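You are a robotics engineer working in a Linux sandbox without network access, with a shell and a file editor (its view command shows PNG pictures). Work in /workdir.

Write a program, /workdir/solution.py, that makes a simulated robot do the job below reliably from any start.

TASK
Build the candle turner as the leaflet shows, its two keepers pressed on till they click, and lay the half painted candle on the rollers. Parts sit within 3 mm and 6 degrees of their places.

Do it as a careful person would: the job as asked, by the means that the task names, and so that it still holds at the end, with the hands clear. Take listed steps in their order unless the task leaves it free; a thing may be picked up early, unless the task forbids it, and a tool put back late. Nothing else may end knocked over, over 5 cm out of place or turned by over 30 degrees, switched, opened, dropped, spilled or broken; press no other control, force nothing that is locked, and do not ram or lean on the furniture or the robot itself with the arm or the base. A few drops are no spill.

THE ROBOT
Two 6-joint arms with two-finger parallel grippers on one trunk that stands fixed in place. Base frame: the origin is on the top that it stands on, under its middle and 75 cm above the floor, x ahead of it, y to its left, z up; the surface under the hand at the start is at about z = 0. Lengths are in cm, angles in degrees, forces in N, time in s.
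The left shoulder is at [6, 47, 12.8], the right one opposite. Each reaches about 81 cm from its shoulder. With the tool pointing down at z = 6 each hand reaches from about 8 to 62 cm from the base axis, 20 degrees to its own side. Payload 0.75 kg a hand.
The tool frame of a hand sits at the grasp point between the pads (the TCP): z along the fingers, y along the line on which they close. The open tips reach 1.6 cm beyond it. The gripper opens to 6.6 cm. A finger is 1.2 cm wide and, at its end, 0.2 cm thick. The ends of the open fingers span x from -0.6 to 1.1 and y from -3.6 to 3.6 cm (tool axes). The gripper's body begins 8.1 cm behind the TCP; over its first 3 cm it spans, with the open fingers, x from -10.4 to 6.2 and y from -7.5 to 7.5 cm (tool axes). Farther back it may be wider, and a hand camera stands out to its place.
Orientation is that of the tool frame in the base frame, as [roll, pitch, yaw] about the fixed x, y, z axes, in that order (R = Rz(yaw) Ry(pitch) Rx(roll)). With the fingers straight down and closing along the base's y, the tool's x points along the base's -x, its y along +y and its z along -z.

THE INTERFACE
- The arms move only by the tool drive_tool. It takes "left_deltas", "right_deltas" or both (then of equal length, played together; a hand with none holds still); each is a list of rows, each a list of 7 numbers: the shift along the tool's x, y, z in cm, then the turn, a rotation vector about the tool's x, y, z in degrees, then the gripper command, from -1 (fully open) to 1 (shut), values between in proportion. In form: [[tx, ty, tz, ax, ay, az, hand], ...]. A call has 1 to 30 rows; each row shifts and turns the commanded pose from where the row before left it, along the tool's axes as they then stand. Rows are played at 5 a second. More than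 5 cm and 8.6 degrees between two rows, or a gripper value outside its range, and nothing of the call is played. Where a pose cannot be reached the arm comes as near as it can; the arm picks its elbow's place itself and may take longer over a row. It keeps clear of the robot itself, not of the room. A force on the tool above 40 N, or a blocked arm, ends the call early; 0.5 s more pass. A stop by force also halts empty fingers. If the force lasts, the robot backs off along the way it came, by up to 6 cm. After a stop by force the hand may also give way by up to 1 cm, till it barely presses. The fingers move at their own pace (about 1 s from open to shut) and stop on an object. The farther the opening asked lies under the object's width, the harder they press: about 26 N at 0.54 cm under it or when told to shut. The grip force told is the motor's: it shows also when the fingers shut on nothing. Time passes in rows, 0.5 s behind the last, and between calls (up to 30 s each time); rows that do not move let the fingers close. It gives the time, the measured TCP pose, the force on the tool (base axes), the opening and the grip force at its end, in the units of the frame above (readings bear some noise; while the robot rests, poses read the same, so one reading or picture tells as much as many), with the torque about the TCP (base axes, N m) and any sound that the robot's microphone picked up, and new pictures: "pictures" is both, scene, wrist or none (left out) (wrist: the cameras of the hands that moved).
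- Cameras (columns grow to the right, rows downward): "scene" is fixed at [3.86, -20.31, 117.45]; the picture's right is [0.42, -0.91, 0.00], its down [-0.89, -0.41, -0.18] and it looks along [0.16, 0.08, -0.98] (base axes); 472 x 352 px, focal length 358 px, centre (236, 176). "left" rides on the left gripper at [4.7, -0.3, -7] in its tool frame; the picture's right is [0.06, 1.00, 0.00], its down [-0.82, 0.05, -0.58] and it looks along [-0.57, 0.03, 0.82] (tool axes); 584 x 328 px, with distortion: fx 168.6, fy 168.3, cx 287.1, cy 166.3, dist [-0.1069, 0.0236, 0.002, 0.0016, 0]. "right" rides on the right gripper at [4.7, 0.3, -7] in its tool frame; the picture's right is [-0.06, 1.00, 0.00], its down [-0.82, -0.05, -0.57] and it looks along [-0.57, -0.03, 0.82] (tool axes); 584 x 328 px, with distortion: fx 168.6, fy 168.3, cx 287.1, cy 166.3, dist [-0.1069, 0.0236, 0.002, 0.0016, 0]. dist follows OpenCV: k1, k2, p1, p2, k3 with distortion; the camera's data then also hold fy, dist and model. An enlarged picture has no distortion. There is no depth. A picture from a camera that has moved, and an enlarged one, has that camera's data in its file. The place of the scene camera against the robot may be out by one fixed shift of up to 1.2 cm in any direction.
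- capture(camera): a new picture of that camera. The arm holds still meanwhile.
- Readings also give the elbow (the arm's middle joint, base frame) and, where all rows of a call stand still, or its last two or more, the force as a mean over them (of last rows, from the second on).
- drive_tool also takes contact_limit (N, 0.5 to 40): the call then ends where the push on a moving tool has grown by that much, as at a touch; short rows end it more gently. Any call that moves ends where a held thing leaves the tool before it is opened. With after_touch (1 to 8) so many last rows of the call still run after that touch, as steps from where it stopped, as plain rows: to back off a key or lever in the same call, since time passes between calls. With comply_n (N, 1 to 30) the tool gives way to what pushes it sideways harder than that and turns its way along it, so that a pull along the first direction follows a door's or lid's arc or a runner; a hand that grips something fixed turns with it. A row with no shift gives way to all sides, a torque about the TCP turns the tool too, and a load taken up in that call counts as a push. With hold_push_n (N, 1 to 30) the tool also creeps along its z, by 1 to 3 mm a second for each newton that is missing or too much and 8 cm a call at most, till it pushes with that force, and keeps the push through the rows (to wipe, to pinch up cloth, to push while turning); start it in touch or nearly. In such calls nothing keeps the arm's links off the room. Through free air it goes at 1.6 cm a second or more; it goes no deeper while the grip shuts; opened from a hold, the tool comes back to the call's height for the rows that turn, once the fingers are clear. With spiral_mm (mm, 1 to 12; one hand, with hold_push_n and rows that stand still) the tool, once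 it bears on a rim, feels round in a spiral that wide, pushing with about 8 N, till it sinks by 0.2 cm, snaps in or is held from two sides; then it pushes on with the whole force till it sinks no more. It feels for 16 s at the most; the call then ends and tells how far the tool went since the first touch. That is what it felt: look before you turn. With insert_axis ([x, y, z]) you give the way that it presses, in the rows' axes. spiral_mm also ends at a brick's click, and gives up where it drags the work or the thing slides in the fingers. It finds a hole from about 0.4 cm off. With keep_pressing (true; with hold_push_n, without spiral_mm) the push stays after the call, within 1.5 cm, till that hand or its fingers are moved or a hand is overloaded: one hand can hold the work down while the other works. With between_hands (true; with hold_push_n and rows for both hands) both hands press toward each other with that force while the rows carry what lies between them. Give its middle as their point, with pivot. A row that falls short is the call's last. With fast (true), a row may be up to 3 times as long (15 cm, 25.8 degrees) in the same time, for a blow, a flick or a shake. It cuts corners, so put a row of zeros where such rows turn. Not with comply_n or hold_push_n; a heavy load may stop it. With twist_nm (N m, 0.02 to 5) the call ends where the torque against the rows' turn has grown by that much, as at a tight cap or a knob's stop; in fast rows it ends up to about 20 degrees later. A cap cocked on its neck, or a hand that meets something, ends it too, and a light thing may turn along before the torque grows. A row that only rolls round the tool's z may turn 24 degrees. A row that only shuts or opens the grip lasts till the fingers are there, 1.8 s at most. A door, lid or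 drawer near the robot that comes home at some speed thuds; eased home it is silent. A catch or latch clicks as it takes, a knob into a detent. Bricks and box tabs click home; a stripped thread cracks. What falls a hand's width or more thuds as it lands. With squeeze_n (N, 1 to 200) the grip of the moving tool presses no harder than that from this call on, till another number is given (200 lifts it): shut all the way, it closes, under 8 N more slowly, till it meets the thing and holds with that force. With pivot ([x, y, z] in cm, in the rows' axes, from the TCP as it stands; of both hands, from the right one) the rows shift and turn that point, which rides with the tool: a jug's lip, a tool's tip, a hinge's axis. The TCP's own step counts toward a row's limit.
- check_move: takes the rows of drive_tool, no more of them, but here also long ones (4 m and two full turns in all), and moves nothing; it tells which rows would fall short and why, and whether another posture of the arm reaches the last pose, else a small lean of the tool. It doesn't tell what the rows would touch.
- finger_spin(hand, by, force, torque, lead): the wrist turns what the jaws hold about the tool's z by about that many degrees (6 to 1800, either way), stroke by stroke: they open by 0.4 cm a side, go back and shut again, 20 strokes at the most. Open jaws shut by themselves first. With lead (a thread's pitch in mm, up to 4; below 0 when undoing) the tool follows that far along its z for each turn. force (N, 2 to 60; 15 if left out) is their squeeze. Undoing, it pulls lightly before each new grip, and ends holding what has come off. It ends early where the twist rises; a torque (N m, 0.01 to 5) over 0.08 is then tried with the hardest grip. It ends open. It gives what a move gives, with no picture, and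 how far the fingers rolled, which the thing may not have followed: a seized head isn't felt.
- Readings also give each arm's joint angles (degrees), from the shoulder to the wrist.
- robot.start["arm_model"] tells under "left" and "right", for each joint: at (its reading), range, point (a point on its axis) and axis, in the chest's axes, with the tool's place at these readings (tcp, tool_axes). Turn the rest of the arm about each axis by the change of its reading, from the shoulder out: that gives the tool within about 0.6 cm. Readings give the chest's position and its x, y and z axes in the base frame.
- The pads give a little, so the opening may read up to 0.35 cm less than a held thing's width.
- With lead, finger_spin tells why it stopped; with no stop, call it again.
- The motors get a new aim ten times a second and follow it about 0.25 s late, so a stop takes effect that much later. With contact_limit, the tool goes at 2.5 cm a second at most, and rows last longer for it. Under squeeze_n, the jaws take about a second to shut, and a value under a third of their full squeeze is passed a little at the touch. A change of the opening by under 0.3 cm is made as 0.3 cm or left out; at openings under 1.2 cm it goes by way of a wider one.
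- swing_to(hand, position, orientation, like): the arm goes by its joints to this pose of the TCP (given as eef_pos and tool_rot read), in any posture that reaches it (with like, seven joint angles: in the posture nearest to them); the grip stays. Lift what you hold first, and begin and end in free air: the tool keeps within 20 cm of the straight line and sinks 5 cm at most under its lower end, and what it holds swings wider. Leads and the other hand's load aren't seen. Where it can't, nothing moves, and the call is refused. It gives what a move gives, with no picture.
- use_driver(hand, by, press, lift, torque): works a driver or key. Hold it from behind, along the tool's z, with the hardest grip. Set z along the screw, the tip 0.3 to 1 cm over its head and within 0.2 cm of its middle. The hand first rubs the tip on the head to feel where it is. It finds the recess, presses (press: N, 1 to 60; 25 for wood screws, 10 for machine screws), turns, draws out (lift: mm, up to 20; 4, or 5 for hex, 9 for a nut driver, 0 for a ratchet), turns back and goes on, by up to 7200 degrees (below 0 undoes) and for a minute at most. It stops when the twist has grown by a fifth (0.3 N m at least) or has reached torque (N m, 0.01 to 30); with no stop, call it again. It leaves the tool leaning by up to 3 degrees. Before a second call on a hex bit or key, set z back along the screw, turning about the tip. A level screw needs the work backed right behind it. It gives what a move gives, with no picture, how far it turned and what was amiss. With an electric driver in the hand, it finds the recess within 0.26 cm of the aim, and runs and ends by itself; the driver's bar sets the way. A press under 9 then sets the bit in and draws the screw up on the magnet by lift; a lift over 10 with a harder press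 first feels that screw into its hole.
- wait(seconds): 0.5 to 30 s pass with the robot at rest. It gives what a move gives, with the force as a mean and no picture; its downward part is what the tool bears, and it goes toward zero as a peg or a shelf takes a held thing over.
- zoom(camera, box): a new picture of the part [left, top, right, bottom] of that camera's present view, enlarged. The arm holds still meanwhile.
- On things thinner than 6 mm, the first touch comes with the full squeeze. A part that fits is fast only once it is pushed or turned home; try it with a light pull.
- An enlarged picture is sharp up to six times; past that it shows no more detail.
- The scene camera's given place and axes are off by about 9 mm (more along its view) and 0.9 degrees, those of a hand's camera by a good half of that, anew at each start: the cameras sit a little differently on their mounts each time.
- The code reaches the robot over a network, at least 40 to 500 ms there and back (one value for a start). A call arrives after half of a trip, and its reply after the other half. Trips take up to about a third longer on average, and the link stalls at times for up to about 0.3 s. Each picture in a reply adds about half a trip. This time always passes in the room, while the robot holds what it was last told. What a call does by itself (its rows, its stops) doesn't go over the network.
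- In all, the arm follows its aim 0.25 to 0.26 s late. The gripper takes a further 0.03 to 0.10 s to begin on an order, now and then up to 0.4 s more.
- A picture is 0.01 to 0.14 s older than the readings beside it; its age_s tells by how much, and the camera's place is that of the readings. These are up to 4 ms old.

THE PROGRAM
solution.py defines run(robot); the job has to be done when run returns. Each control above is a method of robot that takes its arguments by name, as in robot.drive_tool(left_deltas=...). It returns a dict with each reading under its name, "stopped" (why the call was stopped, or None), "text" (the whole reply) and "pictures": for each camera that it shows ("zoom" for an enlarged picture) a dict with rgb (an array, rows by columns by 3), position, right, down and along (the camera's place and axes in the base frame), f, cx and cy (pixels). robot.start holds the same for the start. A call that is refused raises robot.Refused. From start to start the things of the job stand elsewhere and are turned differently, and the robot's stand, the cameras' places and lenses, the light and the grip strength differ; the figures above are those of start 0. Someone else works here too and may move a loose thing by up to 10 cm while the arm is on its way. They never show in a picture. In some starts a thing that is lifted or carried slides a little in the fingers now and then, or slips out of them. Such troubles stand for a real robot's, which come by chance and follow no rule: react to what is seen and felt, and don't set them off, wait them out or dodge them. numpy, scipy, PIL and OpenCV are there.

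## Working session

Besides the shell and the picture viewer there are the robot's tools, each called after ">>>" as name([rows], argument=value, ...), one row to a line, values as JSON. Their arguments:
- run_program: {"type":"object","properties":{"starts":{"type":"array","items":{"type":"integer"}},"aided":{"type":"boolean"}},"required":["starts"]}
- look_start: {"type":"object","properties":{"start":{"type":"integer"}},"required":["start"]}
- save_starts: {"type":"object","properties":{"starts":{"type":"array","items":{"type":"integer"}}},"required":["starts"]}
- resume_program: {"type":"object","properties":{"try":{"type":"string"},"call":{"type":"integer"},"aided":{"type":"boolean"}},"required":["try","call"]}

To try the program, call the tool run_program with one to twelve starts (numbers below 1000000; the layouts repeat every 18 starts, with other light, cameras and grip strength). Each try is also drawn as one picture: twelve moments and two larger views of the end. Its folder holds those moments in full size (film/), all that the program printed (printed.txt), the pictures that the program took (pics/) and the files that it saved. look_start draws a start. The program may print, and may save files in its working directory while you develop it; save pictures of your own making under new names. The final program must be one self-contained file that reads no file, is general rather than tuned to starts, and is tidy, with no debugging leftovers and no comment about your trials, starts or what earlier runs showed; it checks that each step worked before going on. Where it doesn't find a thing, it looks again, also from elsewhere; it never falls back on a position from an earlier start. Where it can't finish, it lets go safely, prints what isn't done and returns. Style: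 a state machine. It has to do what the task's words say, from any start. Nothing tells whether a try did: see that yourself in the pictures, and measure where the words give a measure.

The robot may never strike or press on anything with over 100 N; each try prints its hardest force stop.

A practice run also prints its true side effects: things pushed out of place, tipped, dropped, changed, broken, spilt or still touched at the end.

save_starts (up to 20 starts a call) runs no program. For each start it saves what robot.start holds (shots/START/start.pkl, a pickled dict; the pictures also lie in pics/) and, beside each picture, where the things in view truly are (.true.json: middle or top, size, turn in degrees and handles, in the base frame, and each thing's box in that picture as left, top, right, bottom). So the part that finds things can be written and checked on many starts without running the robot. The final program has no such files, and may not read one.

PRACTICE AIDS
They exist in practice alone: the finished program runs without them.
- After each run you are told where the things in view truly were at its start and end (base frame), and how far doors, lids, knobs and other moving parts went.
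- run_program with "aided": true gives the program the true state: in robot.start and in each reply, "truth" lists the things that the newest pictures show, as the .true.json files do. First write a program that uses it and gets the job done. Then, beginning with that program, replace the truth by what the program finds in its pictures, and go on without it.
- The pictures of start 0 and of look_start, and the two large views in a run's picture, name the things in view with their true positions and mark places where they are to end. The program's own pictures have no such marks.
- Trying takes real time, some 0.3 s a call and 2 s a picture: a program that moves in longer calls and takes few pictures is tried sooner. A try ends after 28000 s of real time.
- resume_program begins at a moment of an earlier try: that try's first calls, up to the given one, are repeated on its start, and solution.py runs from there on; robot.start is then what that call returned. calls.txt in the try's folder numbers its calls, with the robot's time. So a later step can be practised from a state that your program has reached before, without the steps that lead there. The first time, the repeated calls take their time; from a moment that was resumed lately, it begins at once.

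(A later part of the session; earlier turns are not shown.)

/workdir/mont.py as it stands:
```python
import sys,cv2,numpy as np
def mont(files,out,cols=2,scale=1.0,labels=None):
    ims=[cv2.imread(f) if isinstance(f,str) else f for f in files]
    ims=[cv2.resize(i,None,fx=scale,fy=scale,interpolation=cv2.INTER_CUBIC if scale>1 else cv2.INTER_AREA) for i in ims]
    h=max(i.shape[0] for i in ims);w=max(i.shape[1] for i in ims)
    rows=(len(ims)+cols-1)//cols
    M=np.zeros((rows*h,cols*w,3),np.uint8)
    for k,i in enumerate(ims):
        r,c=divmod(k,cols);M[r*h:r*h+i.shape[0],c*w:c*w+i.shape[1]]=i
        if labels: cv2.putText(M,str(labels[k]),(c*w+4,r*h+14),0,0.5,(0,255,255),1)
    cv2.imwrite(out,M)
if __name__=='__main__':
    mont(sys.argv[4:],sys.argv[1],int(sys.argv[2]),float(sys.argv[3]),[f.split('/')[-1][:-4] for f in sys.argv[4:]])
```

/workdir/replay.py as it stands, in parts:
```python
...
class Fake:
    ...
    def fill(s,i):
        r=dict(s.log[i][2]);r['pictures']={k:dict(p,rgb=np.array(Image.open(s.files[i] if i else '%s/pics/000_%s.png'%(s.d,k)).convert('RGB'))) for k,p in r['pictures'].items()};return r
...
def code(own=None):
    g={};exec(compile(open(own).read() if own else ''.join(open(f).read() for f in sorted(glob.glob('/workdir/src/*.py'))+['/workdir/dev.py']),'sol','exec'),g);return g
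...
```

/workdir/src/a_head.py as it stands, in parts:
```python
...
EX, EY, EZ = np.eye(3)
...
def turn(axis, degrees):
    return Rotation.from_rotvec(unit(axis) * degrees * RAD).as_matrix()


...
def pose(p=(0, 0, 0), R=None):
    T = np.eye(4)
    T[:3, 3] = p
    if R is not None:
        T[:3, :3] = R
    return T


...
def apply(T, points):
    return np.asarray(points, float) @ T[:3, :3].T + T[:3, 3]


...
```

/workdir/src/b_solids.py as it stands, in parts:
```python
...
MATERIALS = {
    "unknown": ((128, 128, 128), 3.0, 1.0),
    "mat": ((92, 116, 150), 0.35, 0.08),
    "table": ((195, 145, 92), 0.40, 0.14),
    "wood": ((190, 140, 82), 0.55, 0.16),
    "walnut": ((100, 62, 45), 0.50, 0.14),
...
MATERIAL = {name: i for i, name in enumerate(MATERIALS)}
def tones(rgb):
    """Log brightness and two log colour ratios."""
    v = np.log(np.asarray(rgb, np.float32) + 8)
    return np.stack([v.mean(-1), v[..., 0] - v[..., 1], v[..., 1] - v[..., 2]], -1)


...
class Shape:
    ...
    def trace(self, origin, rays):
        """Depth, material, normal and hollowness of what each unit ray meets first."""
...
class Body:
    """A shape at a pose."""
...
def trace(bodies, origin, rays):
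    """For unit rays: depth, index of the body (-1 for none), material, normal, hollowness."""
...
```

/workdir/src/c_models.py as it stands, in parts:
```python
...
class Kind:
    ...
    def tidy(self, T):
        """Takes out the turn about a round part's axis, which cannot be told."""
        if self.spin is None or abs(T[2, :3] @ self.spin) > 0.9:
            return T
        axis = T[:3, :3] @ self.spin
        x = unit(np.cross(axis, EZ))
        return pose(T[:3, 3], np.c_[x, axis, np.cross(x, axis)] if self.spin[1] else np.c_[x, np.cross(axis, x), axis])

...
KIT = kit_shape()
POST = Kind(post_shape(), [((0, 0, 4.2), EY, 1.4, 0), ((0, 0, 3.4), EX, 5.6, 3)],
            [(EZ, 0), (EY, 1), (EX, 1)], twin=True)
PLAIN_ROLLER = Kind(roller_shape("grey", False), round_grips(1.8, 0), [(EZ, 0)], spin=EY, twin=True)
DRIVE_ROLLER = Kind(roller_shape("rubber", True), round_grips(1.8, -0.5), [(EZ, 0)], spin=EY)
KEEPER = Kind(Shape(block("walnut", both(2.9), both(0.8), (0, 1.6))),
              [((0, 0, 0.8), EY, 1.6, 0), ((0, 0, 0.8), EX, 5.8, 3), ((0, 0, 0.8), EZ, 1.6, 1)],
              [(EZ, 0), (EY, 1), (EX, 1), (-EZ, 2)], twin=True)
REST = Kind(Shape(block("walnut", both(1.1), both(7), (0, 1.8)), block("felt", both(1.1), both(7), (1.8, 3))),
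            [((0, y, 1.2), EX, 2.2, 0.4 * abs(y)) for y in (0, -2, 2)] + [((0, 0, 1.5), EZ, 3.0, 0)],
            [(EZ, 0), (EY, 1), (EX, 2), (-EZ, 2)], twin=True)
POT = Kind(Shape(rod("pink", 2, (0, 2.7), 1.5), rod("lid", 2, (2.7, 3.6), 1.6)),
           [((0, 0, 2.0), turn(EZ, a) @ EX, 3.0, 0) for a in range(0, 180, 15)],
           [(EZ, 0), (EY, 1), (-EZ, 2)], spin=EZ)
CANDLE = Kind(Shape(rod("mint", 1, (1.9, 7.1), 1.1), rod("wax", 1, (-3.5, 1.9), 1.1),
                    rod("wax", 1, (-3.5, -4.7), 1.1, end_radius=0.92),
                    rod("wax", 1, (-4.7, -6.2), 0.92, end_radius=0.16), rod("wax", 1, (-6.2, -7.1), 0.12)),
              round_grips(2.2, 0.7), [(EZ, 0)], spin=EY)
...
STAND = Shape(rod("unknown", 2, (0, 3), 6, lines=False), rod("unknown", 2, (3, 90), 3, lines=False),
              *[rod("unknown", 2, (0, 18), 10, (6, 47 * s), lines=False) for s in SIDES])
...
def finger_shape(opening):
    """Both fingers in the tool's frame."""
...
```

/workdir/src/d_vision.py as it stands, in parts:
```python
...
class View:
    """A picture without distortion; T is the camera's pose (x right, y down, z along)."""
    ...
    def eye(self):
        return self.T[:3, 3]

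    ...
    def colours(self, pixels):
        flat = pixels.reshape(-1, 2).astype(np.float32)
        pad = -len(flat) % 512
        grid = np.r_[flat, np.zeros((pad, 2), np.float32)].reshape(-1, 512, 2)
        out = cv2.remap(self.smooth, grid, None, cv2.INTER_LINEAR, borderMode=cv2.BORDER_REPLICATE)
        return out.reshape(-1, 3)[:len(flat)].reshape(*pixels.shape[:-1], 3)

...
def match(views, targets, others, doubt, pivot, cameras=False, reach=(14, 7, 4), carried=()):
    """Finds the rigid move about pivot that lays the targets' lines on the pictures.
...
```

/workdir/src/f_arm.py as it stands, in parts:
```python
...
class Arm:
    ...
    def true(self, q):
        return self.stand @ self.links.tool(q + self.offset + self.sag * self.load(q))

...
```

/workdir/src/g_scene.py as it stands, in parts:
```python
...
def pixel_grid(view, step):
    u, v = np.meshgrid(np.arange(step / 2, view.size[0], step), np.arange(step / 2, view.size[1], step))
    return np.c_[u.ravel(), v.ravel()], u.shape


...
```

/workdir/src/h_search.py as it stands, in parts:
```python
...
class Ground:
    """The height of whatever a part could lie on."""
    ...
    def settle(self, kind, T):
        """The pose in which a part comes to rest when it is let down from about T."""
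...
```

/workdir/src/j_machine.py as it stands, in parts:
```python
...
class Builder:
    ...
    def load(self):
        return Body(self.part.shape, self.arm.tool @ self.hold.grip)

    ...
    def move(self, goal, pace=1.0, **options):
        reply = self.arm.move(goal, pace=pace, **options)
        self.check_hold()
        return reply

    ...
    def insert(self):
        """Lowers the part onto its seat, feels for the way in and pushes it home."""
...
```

```bash
cd /workdir && cat > tmp/ds.py <<'EOF'
import sys,os,json,glob,pickle;sys.path.insert(0,'/workdir')
import replay,numpy as np,cv2
g=replay.code();globals().update({k:v for k,v in g.items() if not k.startswith('__') and k!='run'});g['SNAP']=False
class _L: log=[0];t=0
g['_T'][0]=_L
KN={'end post':POST,'plain roller':PLAIN_ROLLER,'drive roller':DRIVE_ROLLER,'hand rest':REST,'half painted candle':CANDLE,'lacquer pot':POT,'axle keeper':KEEPER}
NAME={id(v):k for k,v in KN.items()}
def true_pose(t,B):
    k=KN[t['name']];c=np.array(t['centre'])-B
    if k is POT and t['tilt']>45: R=turn(EZ,t['yaw'])@turn(EX,90)
    elif k in(KEEPER,REST): R=turn(EZ,t['yaw']+90)
    else: R=np.eye(3)
    return k,pose(c-R@k.shape.centre,R)
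def truth(n):
    th={}
    for f in glob.glob(f'/workdir/shots/{n}/pics/*.true.json'):
        for t in json.load(open(f))['things']: th[(t['name'],tuple(t['centre']))]=t
    th=list(th.values())
    B=np.array([t for t in th if t['name']=='turner base'][0]['centre'])*[1,1,0]
    return B,[true_pose(t,B) for t in th if t['name'] in KN],th
def folder(n): return '/workdir/runs/%s_start%d'%('012' if n<9 else '013',n)
def views(n):
    d=folder(n);r=replay.Fake(d);out=[]
    for i,T,cast,f,sure in pickle.load(open(d+'/log.pkl','rb'))[1][:0] or pickle.load(open(d+'/log.pkl','rb'))[1]:
        out.append([i,T,cast,f,sure])
    for j in range(6): out[j][0]-=5-j
    vs=[]
    for i,T,cast,f,sure in out:
        v=View(r.fill(i)['pictures']['zoom'],T);v.cast=cast;v.sure=sure;v.fingers=f and Body(finger_shape(f[1]),f[0]);v.call=i;vs.append(v)
    return vs
KITB=Body(KIT,np.eye(4));BOARD=Ground([KITB])
EOF
cat > tmp/t1.py <<'EOF'
exec(open('/workdir/tmp/ds.py').read())
import mont
ims=[]
for n in range(18):
    B,parts,th=truth(n);vs=views(n)
    print(n,len(parts),[int(v.sure) for v in vs[6:]],vs[0].cast,vs[6].cast,vs[10].cast)
    ims.append(vs[3].rgb[:,:,::-1])
mont.mont(ims,'/workdir/tmp/m.png',5,0.7,list(range(18)))
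print(th[3])
EOF
python3 tmp/t1.py; for n in 9 11 12; do echo == $n; grep cal runs/013_start$n/trace.txt | head -12; done
```

```text
0 9 [1, 1, 1, 1, 1, 1] [0.12 0.13 0.11] [-0.03  0.07  0.1 ] [0.01 0.09 0.12]
1 9 [1, 1, 1, 1, 1, 1] [0.   0.12 0.12] [-0.03  0.12  0.09] [-0.02  0.08  0.08]
2 9 [1, 1, 1, 1, 1, 1] [0.09 0.08 0.07] [0.08 0.05 0.06] [0.09 0.07 0.06]
3 9 [1, 1, 1, 1, 1, 1] [0.09 0.09 0.11] [-0.    0.02  0.05] [-0.    0.08  0.09]
4 9 [1, 1, 1, 1, 1, 1] [0.06 0.05 0.1 ] [0.02 0.03 0.06] [-0.06  0.07  0.09]
5 9 [1, 1, 1, 1, 1, 1] [0.06 0.07 0.07] [-0.15  0.12  0.07] [0.04 0.08 0.08]
6 9 [1, 1, 1, 1, 1, 1] [0.03 0.05 0.07] [0.01 0.06 0.08] [0.   0.08 0.09]
7 9 [1, 1, 1, 1, 1, 1] [0.03 0.11 0.12] [-0.07  0.09  0.09] [-0.01  0.04  0.07]
8 9 [1, 1, 1, 1, 1, 1] [0.04 0.1  0.1 ] [-0.1   0.08  0.1 ] [0.08 0.14 0.13]
9 9 [1, 1, 1, 1, 1, 1] [0.09 0.1  0.1 ] [-0.01  0.07  0.05] [-0.02  0.1   0.08]
10 9 [1, 1, 1, 1, 1, 1] [-0.01  0.06  0.08] [-0.03  0.06  0.08] [-0.03  0.07  0.07]
11 9 [1, 1, 1, 1, 1, 1] [-0.04  0.08  0.08] [-0.09  0.07  0.06] [0.12 0.07 0.07]
12 9 [0, 1, 1, 1, 1, 1] [0.06 0.08 0.07] [-0.05  0.02  0.05] [-0.05  0.05  0.07]
13 9 [1, 1, 1, 1, 1, 1] [-0.    0.06  0.09] [0.02 0.01 0.06] [-0.01  0.08  0.07]
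14 9 [1, 1, 1, 1, 1, 1] [0. 0. 0.] [-0.06  0.09  0.09] [-0.05  0.12  0.11]
15 9 [1, 1, 1, 1, 1, 1] [0.06 0.08 0.09] [-0.03  0.11  0.12] [-0.05  0.09  0.09]
16 9 [1, 1, 1, 1, 1, 1] [0.1 0.1 0.1] [-0.04  0.09  0.09] [-0.   -0.02  0.04]
17 9 [1, 1, 1, 1, 1, 1] [0.02 0.1  0.1 ] [0.01 0.09 0.1 ] [0.07 0.12 0.1 ]
{'name': 'drive roller', 'centre': [23.0, 7.1, 3.0], 'size': [2.8, 2.8, 20.6], 'yaw': 2.0, 'tilt': 90, 'foot_top_z': [1.6, 4.4], 'box': [257, 26, 406, 62]}
== 9
 16   18   cal 0.81 127 [-0.32  0.17 -0.2 ] [ 0.4  0.  -1. ] 
 17   18   cal 0.69 464 [2.12 0.08 0.99] [0.9 0.1 0.4] 
 19   22   cal 0.77 540 [ 0.22 -0.27 -0.03] [ 0.2 -0.2 -0.1] 
 21   26   cal 0.70 464 [0.07 0.2  0.07] [-0.2  0.2  0. ] 
 23   29   cal 0.67 347 [ 0.34 -0.05  0.05] [-0.1 -0.2 -0. ] 
 25   32   cal 0.71 420 [-0.   -0.07  0.16] [-0.1 -0.3 -0.1] 
 27   36   cal 0.72 389 [ 0.24 -0.25 -0.17] [-0.  -0.3 -0.4] 
 29   42   cal 0.67 270 [-0.04  0.3  -0.01] [0.4 0.1 0.2] 
 32   51   cal 0.94 122 [-0.44 -0.16  0.26] [0.1 0.1 0. ] 
 33   51   cal 0.29 563 [0. 0. 0.] [0. 0. 0.] FAILED
 35   55   cal 0.77 525 [ 2.5  -0.42  0.06] [-1.8 -1.1  1. ] 
 37   58   cal 0.68 539 [-0.13  0.17 -0.04] [-0.3 -0.4 -0.1] 
== 11
 16   17   cal 0.96 126 [0.49 0.21 0.21] [ 0.   0.1 -0.2] 
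 17   17   cal 0.21 412 [0. 0. 0.] [0. 0. 0.] FAILED
 19   21   cal 0.18 435 [0. 0. 0.] [0. 0. 0.] FAILED
 21   24   cal 0.09 435 [0. 0. 0.] [0. 0. 0.] FAILED
 23   27   cal 0.19 428 [0. 0. 0.] [0. 0. 0.] FAILED
 25   30   cal 0.18 435 [0. 0. 0.] [0. 0. 0.] FAILED
 27   33   cal 0.09 435 [0. 0. 0.] [0. 0. 0.] FAILED
 29   36   cal 0.51 247 [ 0.5  -1.72 -0.02] [-5.  -0.1  8.1] 
 31   40   cal 0.62 399 [-1.    0.13 -0.  ] [ 0.9 -0.3  0.1] 
 33   44   cal 0.73 346 [-0.01 -0.09  0.33] [ 0.1 -0.4  0.2] 
 35   50   cal 0.73 242 [-0.19  0.05 -0.  ] [-0.4  0.   0.2] 
 38   59   cal 0.92 125 [-0.54  0.07 -0.1 ] [0.2 0.  0.1] 
== 12
 16   15   cal 0.83 129 [-0.13  0.45 -0.56] [ 0.7 -0.1 -1.1] 
 17   15   cal 0.20 457 [0. 0. 0.] [0. 0. 0.] FAILED
 19   18   cal 0.24 569 [0. 0. 0.] [0. 0. 0.] FAILED
 21   21   cal 0.19 462 [0. 0. 0.] [0. 0. 0.] FAILED
 23   23   cal 0.20 457 [0. 0. 0.] [0. 0. 0.] FAILED
 25   26   cal 0.24 573 [0. 0. 0.] [0. 0. 0.] FAILED
 27   29   cal 0.19 458 [0. 0. 0.] [0. 0. 0.] FAILED
 29   32   cal 0.34 318 [0. 0. 0.] [0. 0. 0.] FAILED
 31   35   cal 0.66 408 [-1.91 -1.15  0.81] [ 0.7 -1.5  4.7] 
 33   39   cal 0.74 401 [ 1.37 -1.28 -0.8 ] [ 0.3 -1.4 -0.7] 
 35   44   cal 0.55 273 [0.11 0.48 0.08] [1.  0.2 0.1] 
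 38   53   cal 0.93 121 [-0.03  0.09  0.23] [-0.   0.   0.1] 
```

View /workdir/tmp/m.png

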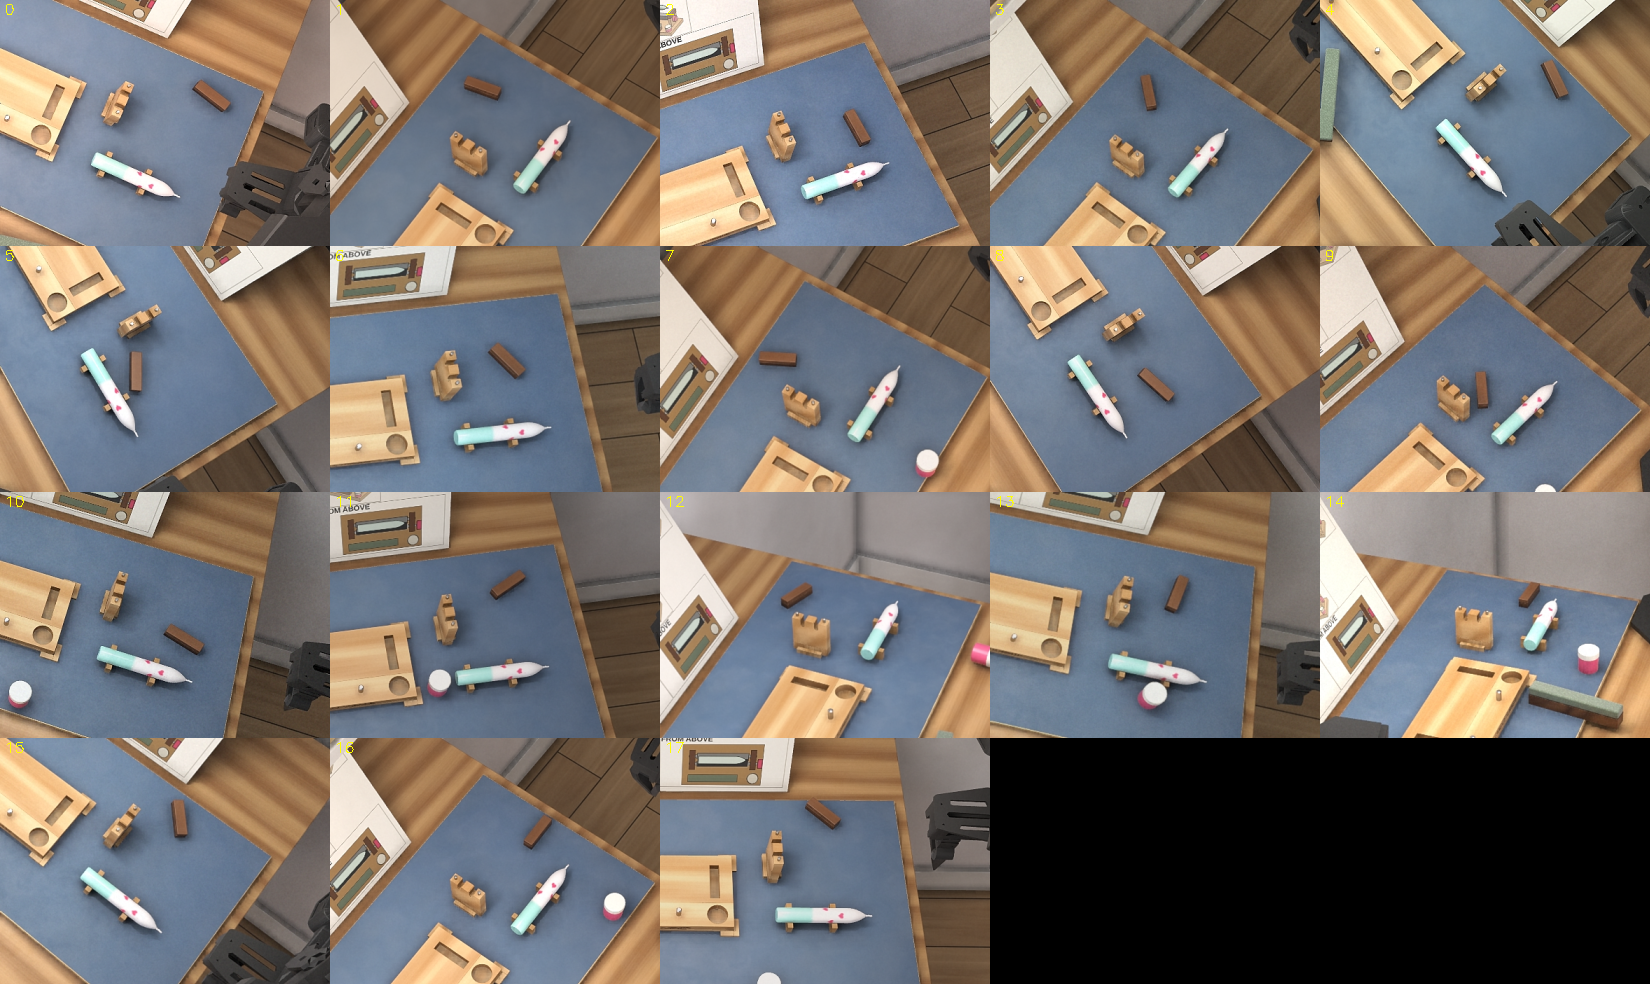

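```bash
cd /workdir && cat > tmp/t2.py <<'EOF'
exec(open('/workdir/tmp/ds.py').read())
data=[];TR={}
for n in range(18):
    B,parts,th=truth(n);vs=views(n)
    stand=Body(STAND,pose(-B));bodies=[]
    for k,T in parts:
        opts=[T]
        if k is POT and T[2,2]<.5: opts.append(pose(apply(T,k.shape.centre))@pose(R=turn(EZ,180))@pose(R=T[:3,:3])@pose(-k.shape.centre))
        best=None
        for T in opts:
            if k in(REST,KEEPER): T=BOARD.settle(k,T)
            b=Body(k.shape,T);f=match([v for v in vs if v.sure],[b],[KITB,stand],[.1,.1,.1,.02,.02,.02],b.centre,reach=(6,4))
            if best is None or f.found>best[0]: best=(f.found,k.tidy(f.move@T))
        bodies.append(Body(k.shape,best[1]))
        if best[0]<.5: print(n,NAME[id(k)],'%.2f'%best[0])
    TR[n]=[(NAME[id(k)],b.T) for (k,_),b in zip(parts,bodies)]
    for j,v in enumerate(vs):
        if not v.sure: continue
        px,size=pixel_grid(v,2);W=[KITB,stand]+bodies+([v.fingers] if v.fingers else [])
        rays=v.rays(px);d,which,m,nm,hol=trace(W,v.eye,rays)
        M=m.reshape(size).astype(np.uint8);ok=(cv2.dilate(M,np.ones((3,3)))==cv2.erode(M,np.ones((3,3)))).ravel()&(m>0)
        P=v.eye+rays*np.minimum(d,1e3)[:,None]
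        ok&=(P[:,1]<44)&(P[:,1]>-40)&(P[:,0]>-36)&(P[:,0]<21)|(m==MATERIAL['finger'])
        rgb=v.colours(px)
        for mm in np.unique(m[ok]):
            k=np.flatnonzero(ok&(m==mm));k=np.random.permutation(k)[:400]
            data.append(np.c_[np.full((len(k),3),[n,j,mm]),rgb[k],nm[k,2],which[k]])
pickle.dump((np.concatenate(data),TR),open('tmp/colours.pkl','wb'))
EOF
time python3 tmp/t2.py; python3 -c "import matplotlib; print(matplotlib.__version__)"; python3 -c "import sklearn; print(sklearn.__version__)"
```

```text
0 hand rest 0.35
1 lacquer pot 0.49
2 hand rest 0.48
3 hand rest 0.42
6 lacquer pot 0.36
14 end post 0.29
14 plain roller 0.43
15 hand rest 0.41
16 hand rest 0.44
17 hand rest 0.39
real	0m23.796s
user	0m35.936s
sys	0m0.837s
Traceback (most recent call last):
  File "<string>", line 1, in <module>
    import matplotlib; print(matplotlib.__version__)
    ^^^^^^^^^^^^^^^^^
ModuleNotFoundError: No module named 'matplotlib'
Traceback (most recent call last):
  File "<string>", line 1, in <module>
    import sklearn; print(sklearn.__version__)
    ^^^^^^^^^^^^^^
ModuleNotFoundError: No module named 'sklearn'
```

```bash
cd /workdir && cat > tmp/t3.py <<'EOF'
exec(open('/workdir/tmp/ds.py').read())
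import mont
D,TR=pickle.load(open('tmp/colours.pkl','rb'))
t=tones(D[:,3:6]);names=list(MATERIALS)
# per view cast from mat
key=D[:,0]*100+D[:,1];cast=np.zeros_like(t)
mat=D[:,2]==1;ref=np.median(t[mat],0);print('mat',ref,np.exp(np.median(np.log(D[mat,3:6]+8),0))-8)
C=[]
for k in np.unique(key):
    s=(key==k)
    if (s&mat).sum()>50: c=np.median(t[s&mat],0)-ref;cast[s]=c;C.append(c)
print('cast sd',np.std(C,0))
ims=[]
for m in range(1,len(names)):
    s=D[:,2]==m
    if not s.any(): continue
    # regression of the material's per-view median on the cast
    X=[];Y=[]
    for k in np.unique(key[s]):
        q=s&(key==k)
        if q.sum()>40: X.append(cast[q][0]);Y.append(np.median(t[q],0))
    X=np.array(X);Y=np.array(Y)
    print('%-7s'%names[m],s.sum(),np.median(D[s,3:6],0).round(),'pct',np.percentile(t[s],[10,50,90],axis=0).T.round(2).tolist(),'slope',[round(np.polyfit(X[:,i],Y[:,i],1)[0],2) for i in range(3)] if len(X)>5 else '')
    row=[]
    for a in(1,2):
        H=np.histogram2d(t[s,0],t[s,a],[130,140],[[3,5.7],[-.5,.9]])[0]
        im=cv2.applyColorMap(np.uint8(255*(H/H.max())**.4)[::-1],cv2.COLORMAP_INFERNO);im[:,50]=90;row.append(im)
    ims.append(np.hstack(row))
mont.mont(ims,'tmp/m.png',4,1.3,[names[m] for m in range(1,len(names)) if (D[:,2]==m).any()])
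EOF
python3 tmp/t3.py
```

```text
mat [ 4.88 -0.14 -0.16] [105.21 122.27 144.28]
cast sd [0.09 0.03 0.02]
mat     86000 [105. 122. 144.] pct [[4.65, 4.88, 5.02], [-0.18, -0.14, -0.09], [-0.19, -0.16, -0.13]] slope [np.float64(1.0), np.float64(1.0), np.float64(1.0)]
table   86000 [186. 144. 101.] pct [[4.62, 5.0, 5.22], [0.19, 0.24, 0.3], [0.25, 0.33, 0.38]] slope [np.float64(1.32), np.float64(0.84), np.float64(0.61)]
wood    84861 [227. 181. 128.] pct [[4.6, 5.21, 5.37], [0.12, 0.21, 0.27], [0.25, 0.31, 0.39]] slope [np.float64(0.83), np.float64(0.55), np.float64(0.41)]
walnut  25897 [119.  83.  61.] pct [[3.96, 4.53, 4.75], [0.27, 0.33, 0.39], [0.18, 0.26, 0.35]] slope [np.float64(0.87), np.float64(0.73), np.float64(0.29)]
felt    32304 [138. 147. 128.] pct [[4.82, 4.98, 5.14], [-0.1, -0.06, -0.02], [0.1, 0.13, 0.16]] slope [np.float64(0.7), np.float64(0.79), np.float64(0.9)]
pink    15568 [210.  89. 120.] pct [[4.35, 4.94, 5.24], [0.55, 0.77, 0.87], [-0.31, -0.26, -0.18]] slope [np.float64(1.09), np.float64(-0.32), np.float64(1.41)]
lid     9580 [248. 247. 243.] pct [[5.46, 5.54, 5.57], [-0.01, 0.0, 0.03], [-0.0, 0.01, 0.04]] slope [np.float64(0.37), np.float64(0.4), np.float64(0.25)]
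wax     24420 [232. 224. 223.] pct [[5.19, 5.46, 5.56], [-0.01, 0.03, 0.09], [-0.03, 0.0, 0.02]] slope [np.float64(0.81), np.float64(0.72), np.float64(0.73)]
mint    16417 [193. 237. 229.] pct [[5.28, 5.43, 5.52], [-0.26, -0.2, -0.11], [0.0, 0.03, 0.06]] slope [np.float64(0.57), np.float64(1.04), np.float64(0.62)]
grey    36431 [165. 165. 165.] pct [[4.97, 5.15, 5.27], [-0.03, 0.0, 0.04], [-0.03, -0.01, 0.02]] slope [np.float64(0.84), np.float64(0.91), np.float64(0.86)]
rubber  36405 [68. 67. 67.] pct [[4.01, 4.32, 4.47], [-0.01, 0.03, 0.07], [-0.03, -0.0, 0.03]] slope [np.float64(0.97), np.float64(0.96), np.float64(0.9)]
steel   4317 [178. 160. 155.] pct [[4.79, 5.13, 5.49], [-0.0, 0.05, 0.26], [-0.01, 0.02, 0.37]] slope [np.float64(1.02), np.float64(0.92), np.float64(0.5)]
finger  42800 [43. 40. 39.] pct [[3.52, 3.88, 5.07], [-0.02, 0.05, 0.12], [-0.02, 0.03, 0.09]] slope [np.float64(0.81), np.float64(1.09), np.float64(1.01)]
```

View /workdir/tmp/m.png

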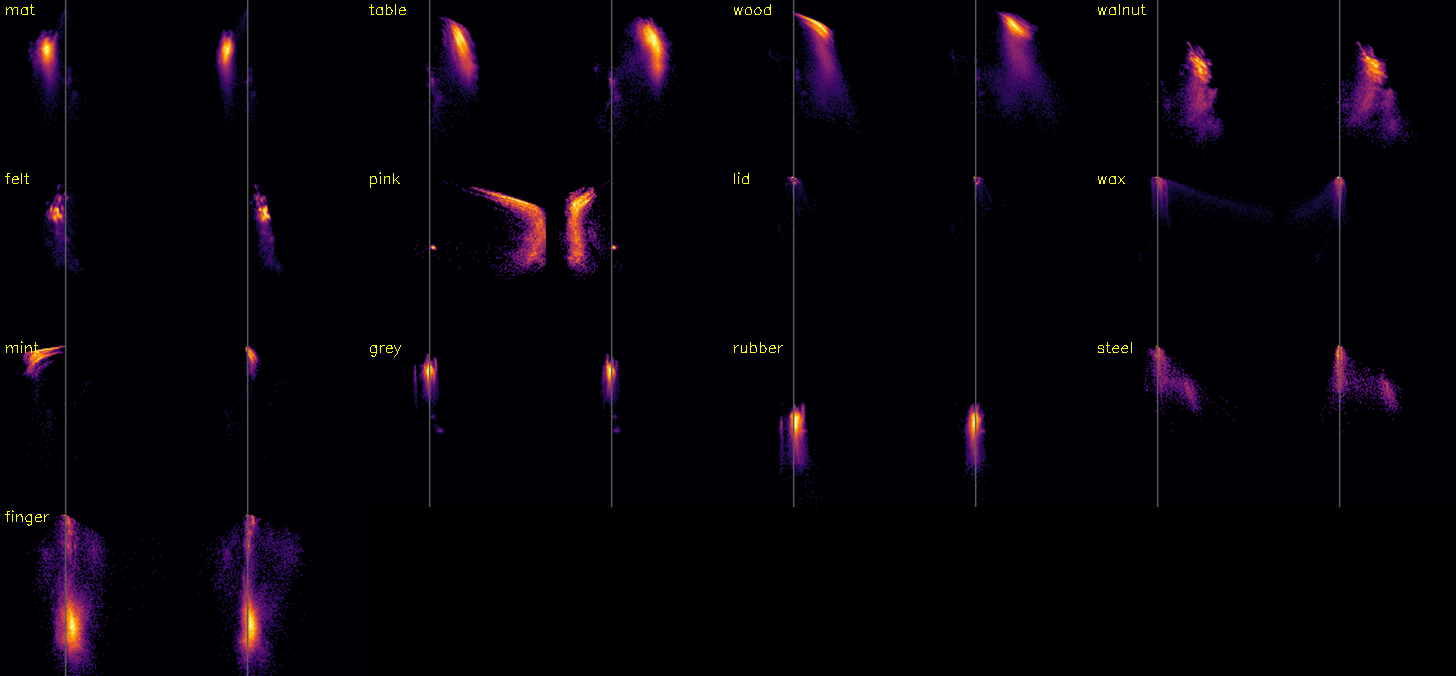

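```bash
cd /workdir && cat > tmp/t4.py <<'EOF'
exec(open('/workdir/tmp/ds.py').read())
D,TR=pickle.load(open('tmp/colours.pkl','rb'))
t=tones(D[:,3:6]);names=list(MATERIALS)
key=D[:,0]*100+D[:,1];mat=D[:,2]==1;ref=np.median(t[mat],0)
for k in np.unique(key):
    s=(key==k)
    if (s&mat).sum()>50: t[s]-=(np.median(t[s&mat],0)-ref)*[0,.8,.7]
def rgb(t): L,a,b=t;gg=L-(a-b)/3;return tuple(int(round(v)) for v in np.exp([gg+a,gg,gg-b])-8)
for m in range(1,len(names)):
    x=t[D[:,2]==m];print(names[m],np.percentile(x[:,0],[1,5,25,50,75,95,99]).round(2))
    for L in np.arange(3.4,5.6,.15):
        s=np.abs(x[:,0]-L)<.05
        if s.sum()>len(x)/150: md=np.median(x[s],0);print('   %.2f'%L,rgb(md),md[1:].round(2),(1.48*np.median(np.abs(x[s]-md),0))[1:].round(2),end=';')
    print()
EOF
python3 tmp/t4.py | sed 's/  */ /g'
```

```text
mat [4.3 4.54 4.77 4.88 4.95 5.06 5.14]
 4.45 (68, 77, 91) [-0.12 -0.15] [0.02 0.02]; 4.60 (79, 91, 109) [-0.13 -0.16] [0.02 0.02]; 4.75 (93, 107, 128) [-0.14 -0.16] [0.02 0.01]; 4.90 (108, 126, 148) [-0.14 -0.16] [0.01 0.01]; 5.05 (125, 145, 170) [-0.14 -0.15] [0.02 0.01];
table [4.24 4.52 4.82 5. 5.12 5.26 5.33]
 4.45 (109, 80, 54) [0.28 0.35] [0.05 0.04]; 4.60 (130, 94, 63) [0.3 0.36] [0.03 0.03]; 4.75 (149, 111, 76) [0.28 0.36] [0.03 0.03]; 4.90 (172, 131, 90) [0.26 0.35] [0.02 0.03]; 5.05 (195, 152, 109) [0.24 0.32] [0.02 0.04]; 5.20 (221, 176, 130) [0.22 0.29] [0.02 0.04]; 5.35 (247, 203, 154) [0.19 0.27] [0.02 0.04];
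wood [4.08 4.41 4.98 5.21 5.3 5.4 5.45]
 4.15 (77, 57, 39) [0.26 0.32] [0.08 0.13]; 4.30 (92, 68, 45) [0.27 0.36] [0.08 0.13]; 4.45 (108, 81, 54) [0.27 0.36] [0.06 0.1 ]; 4.60 (126, 95, 64) [0.27 0.36] [0.04 0.06]; 4.75 (145, 111, 77) [0.25 0.34] [0.03 0.06]; 4.90 (166, 131, 93) [0.23 0.32] [0.03 0.06]; 5.05 (197, 154, 109) [0.23 0.33] [0.04 0.06]; 5.20 (227, 181, 128) [0.22 0.33] [0.03 0.04]; 5.35 (247, 210, 156) [0.16 0.28] [0.04 0.03]; 5.50 (253, 244, 192) [0.03 0.23] [0.04 0.04];
walnut [3.6 3.79 4.19 4.53 4.67 4.8 4.91]
 3.55 (45, 27, 15) [0.41 0.41] [0.04 0.07]; 3.70 (52, 33, 20) [0.39 0.38] [0.06 0.09]; 3.85 (54, 37, 29) [0.31 0.2 ] [0.07 0.11]; 4.00 (66, 45, 35) [0.33 0.22] [0.06 0.09]; 4.15 (78, 54, 40) [0.34 0.24] [0.06 0.08]; 4.30 (91, 63, 48) [0.33 0.25] [0.04 0.06]; 4.45 (112, 76, 56) [0.35 0.28] [0.02 0.04]; 4.60 (128, 89, 66) [0.34 0.27] [0.03 0.04]; 4.75 (144, 103, 81) [0.31 0.23] [0.03 0.04]; 4.90 (163, 121, 97) [0.28 0.21] [0.02 0.02];
felt [4.26 4.61 4.92 4.98 5.05 5.22 5.29]
 4.45 (81, 83, 69) [-0.02 0.16] [0.03 0.03]; 4.60 (96, 97, 81) [-0.01 0.17] [0.03 0.03]; 4.75 (109, 115, 99) [-0.04 0.14] [0.02 0.02]; 4.90 (129, 138, 120) [-0.07 0.13] [0.01 0.01]; 5.05 (147, 158, 138) [-0.07 0.13] [0.01 0.01]; 5.20 (177, 185, 166) [-0.04 0.1 ] [0.01 0.01];
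pink [4.16 4.27 4.57 4.94 5.15 5.28 5.35]
 4.15 (91, 38, 51) [ 0.76 -0.24] [0.08 0.05]; 4.30 (108, 44, 59) [ 0.8 -0.26] [0.05 0.03]; 4.45 (127, 52, 69) [ 0.81 -0.24] [0.08 0.04]; 4.60 (152, 61, 81) [ 0.84 -0.26] [0.05 0.03]; 4.75 (178, 71, 96) [ 0.85 -0.27] [0.03 0.03]; 4.90 (206, 85, 114) [ 0.83 -0.27] [0.04 0.02]; 5.05 (233, 103, 138) [ 0.78 -0.27] [0.06 0.03]; 5.20 (247, 127, 162) [ 0.64 -0.23] [0.07 0.04]; 5.35 (253, 158, 191) [ 0.46 -0.18] [0.07 0.04];
lid [4.99 5.35 5.48 5.54 5.57 5.57 5.57]
 5.20 (188, 175, 163) [0.07 0.07] [0.04 0.04]; 5.35 (213, 205, 196) [0.04 0.04] [0.02 0.02]; 5.50 (241, 238, 234) [0.01 0.02] [0.01 0.01];
wax [4.91 5.09 5.34 5.46 5.52 5.57 5.57]
 4.90 (147, 118, 123) [ 0.21 -0.04] [0.29 0.13]; 5.05 (154, 146, 147) [ 0.05 -0.01] [0.03 0.04]; 5.20 (180, 173, 172) [0.04 0. ] [0.01 0.02]; 5.35 (209, 202, 200) [0.04 0.01] [0.01 0.01]; 5.50 (240, 234, 232) [0.03 0. ] [0.01 0.01];
mint [5.09 5.21 5.36 5.43 5.49 5.53 5.55]
 5.20 (148, 194, 186) [-0.26 0.04] [0.02 0.01]; 5.35 (178, 226, 217) [-0.23 0.04] [0.03 0.01]; 5.50 (212, 251, 246) [-0.16 0.02] [0.06 0.01];
grey [4.44 4.87 5.08 5.15 5.21 5.3 5.36]
 4.75 (110, 109, 110) [ 0.01 -0.01] [0.02 0.02]; 4.90 (127, 127, 128) [-0. -0.01] [0.01 0.01]; 5.05 (149, 150, 151) [-0. -0.01] [0.01 0.01]; 5.20 (172, 172, 174) [-0. -0.01] [0.01 0.01]; 5.35 (196, 197, 199) [-0. -0.01] [0.01 0.01];
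rubber [3.7 3.88 4.2 4.32 4.41 4.51 4.58]
 3.70 (34, 33, 32) [0.04 0. ] [0.02 0.02]; 3.85 (40, 39, 39) [ 0.04 -0. ] [0.02 0.02]; 4.00 (48, 46, 46) [ 0.03 -0.01] [0.02 0.02]; 4.15 (57, 55, 56) [ 0.02 -0.01] [0.01 0.02]; 4.30 (67, 65, 66) [ 0.02 -0.01] [0.01 0.01]; 4.45 (78, 76, 76) [ 0.02 -0. ] [0.01 0.01]; 4.60 (91, 89, 89) [ 0.02 -0. ] [0.01 0.01];
steel [4.57 4.71 4.92 5.13 5.38 5.53 5.57]
 4.60 (130, 96, 62) [0.28 0.4 ] [0.02 0.05]; 4.75 (148, 113, 75) [0.26 0.37] [0.03 0.05]; 4.90 (158, 127, 100) [0.21 0.22] [0.08 0.24]; 5.05 (157, 144, 140) [0.08 0.03] [0.08 0.05]; 5.20 (177, 171, 170) [0.03 0.01] [0.03 0.01]; 5.35 (207, 203, 202) [0.02 0.01] [0.02 0.01]; 5.50 (237, 235, 234) [0.01 0.01] [0.01 0.01];
finger [3.22 3.43 3.68 3.88 4.17 5.31 5.52]
 3.40 (24, 22, 21) [0.06 0.02] [0.04 0.04]; 3.55 (29, 27, 26) [0.06 0.03] [0.03 0.03]; 3.70 (35, 32, 31) [0.06 0.04] [0.02 0.02]; 3.85 (41, 39, 37) [0.06 0.04] [0.02 0.02]; 4.00 (49, 46, 44) [0.05 0.03] [0.03 0.03]; 4.15 (58, 54, 53) [0.05 0.02] [0.03 0.03]; 4.30 (67, 65, 64) [0.04 0.01] [0.03 0.03]; 4.45 (79, 77, 76) [0.03 0.01] [0.03 0.02]; 4.60 (93, 90, 90) [0.03 0.01] [0.03 0.03]; 4.75 (112, 107, 103) [0.05 0.03] [0.07 0.1 ]; 4.90 (132, 126, 123) [0.04 0.02] [0.11 0.16]; 5.05 (154, 148, 145) [0.04 0.02] [0.02 0.02]; 5.20 (179, 172, 168) [0.04 0.02] [0.02 0.02]; 5.35 (208, 200, 195) [0.04 0.02] [0.01 0.02]; 5.50 (243, 237, 226) [0.03 0.04] [0.01 0.01];
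```

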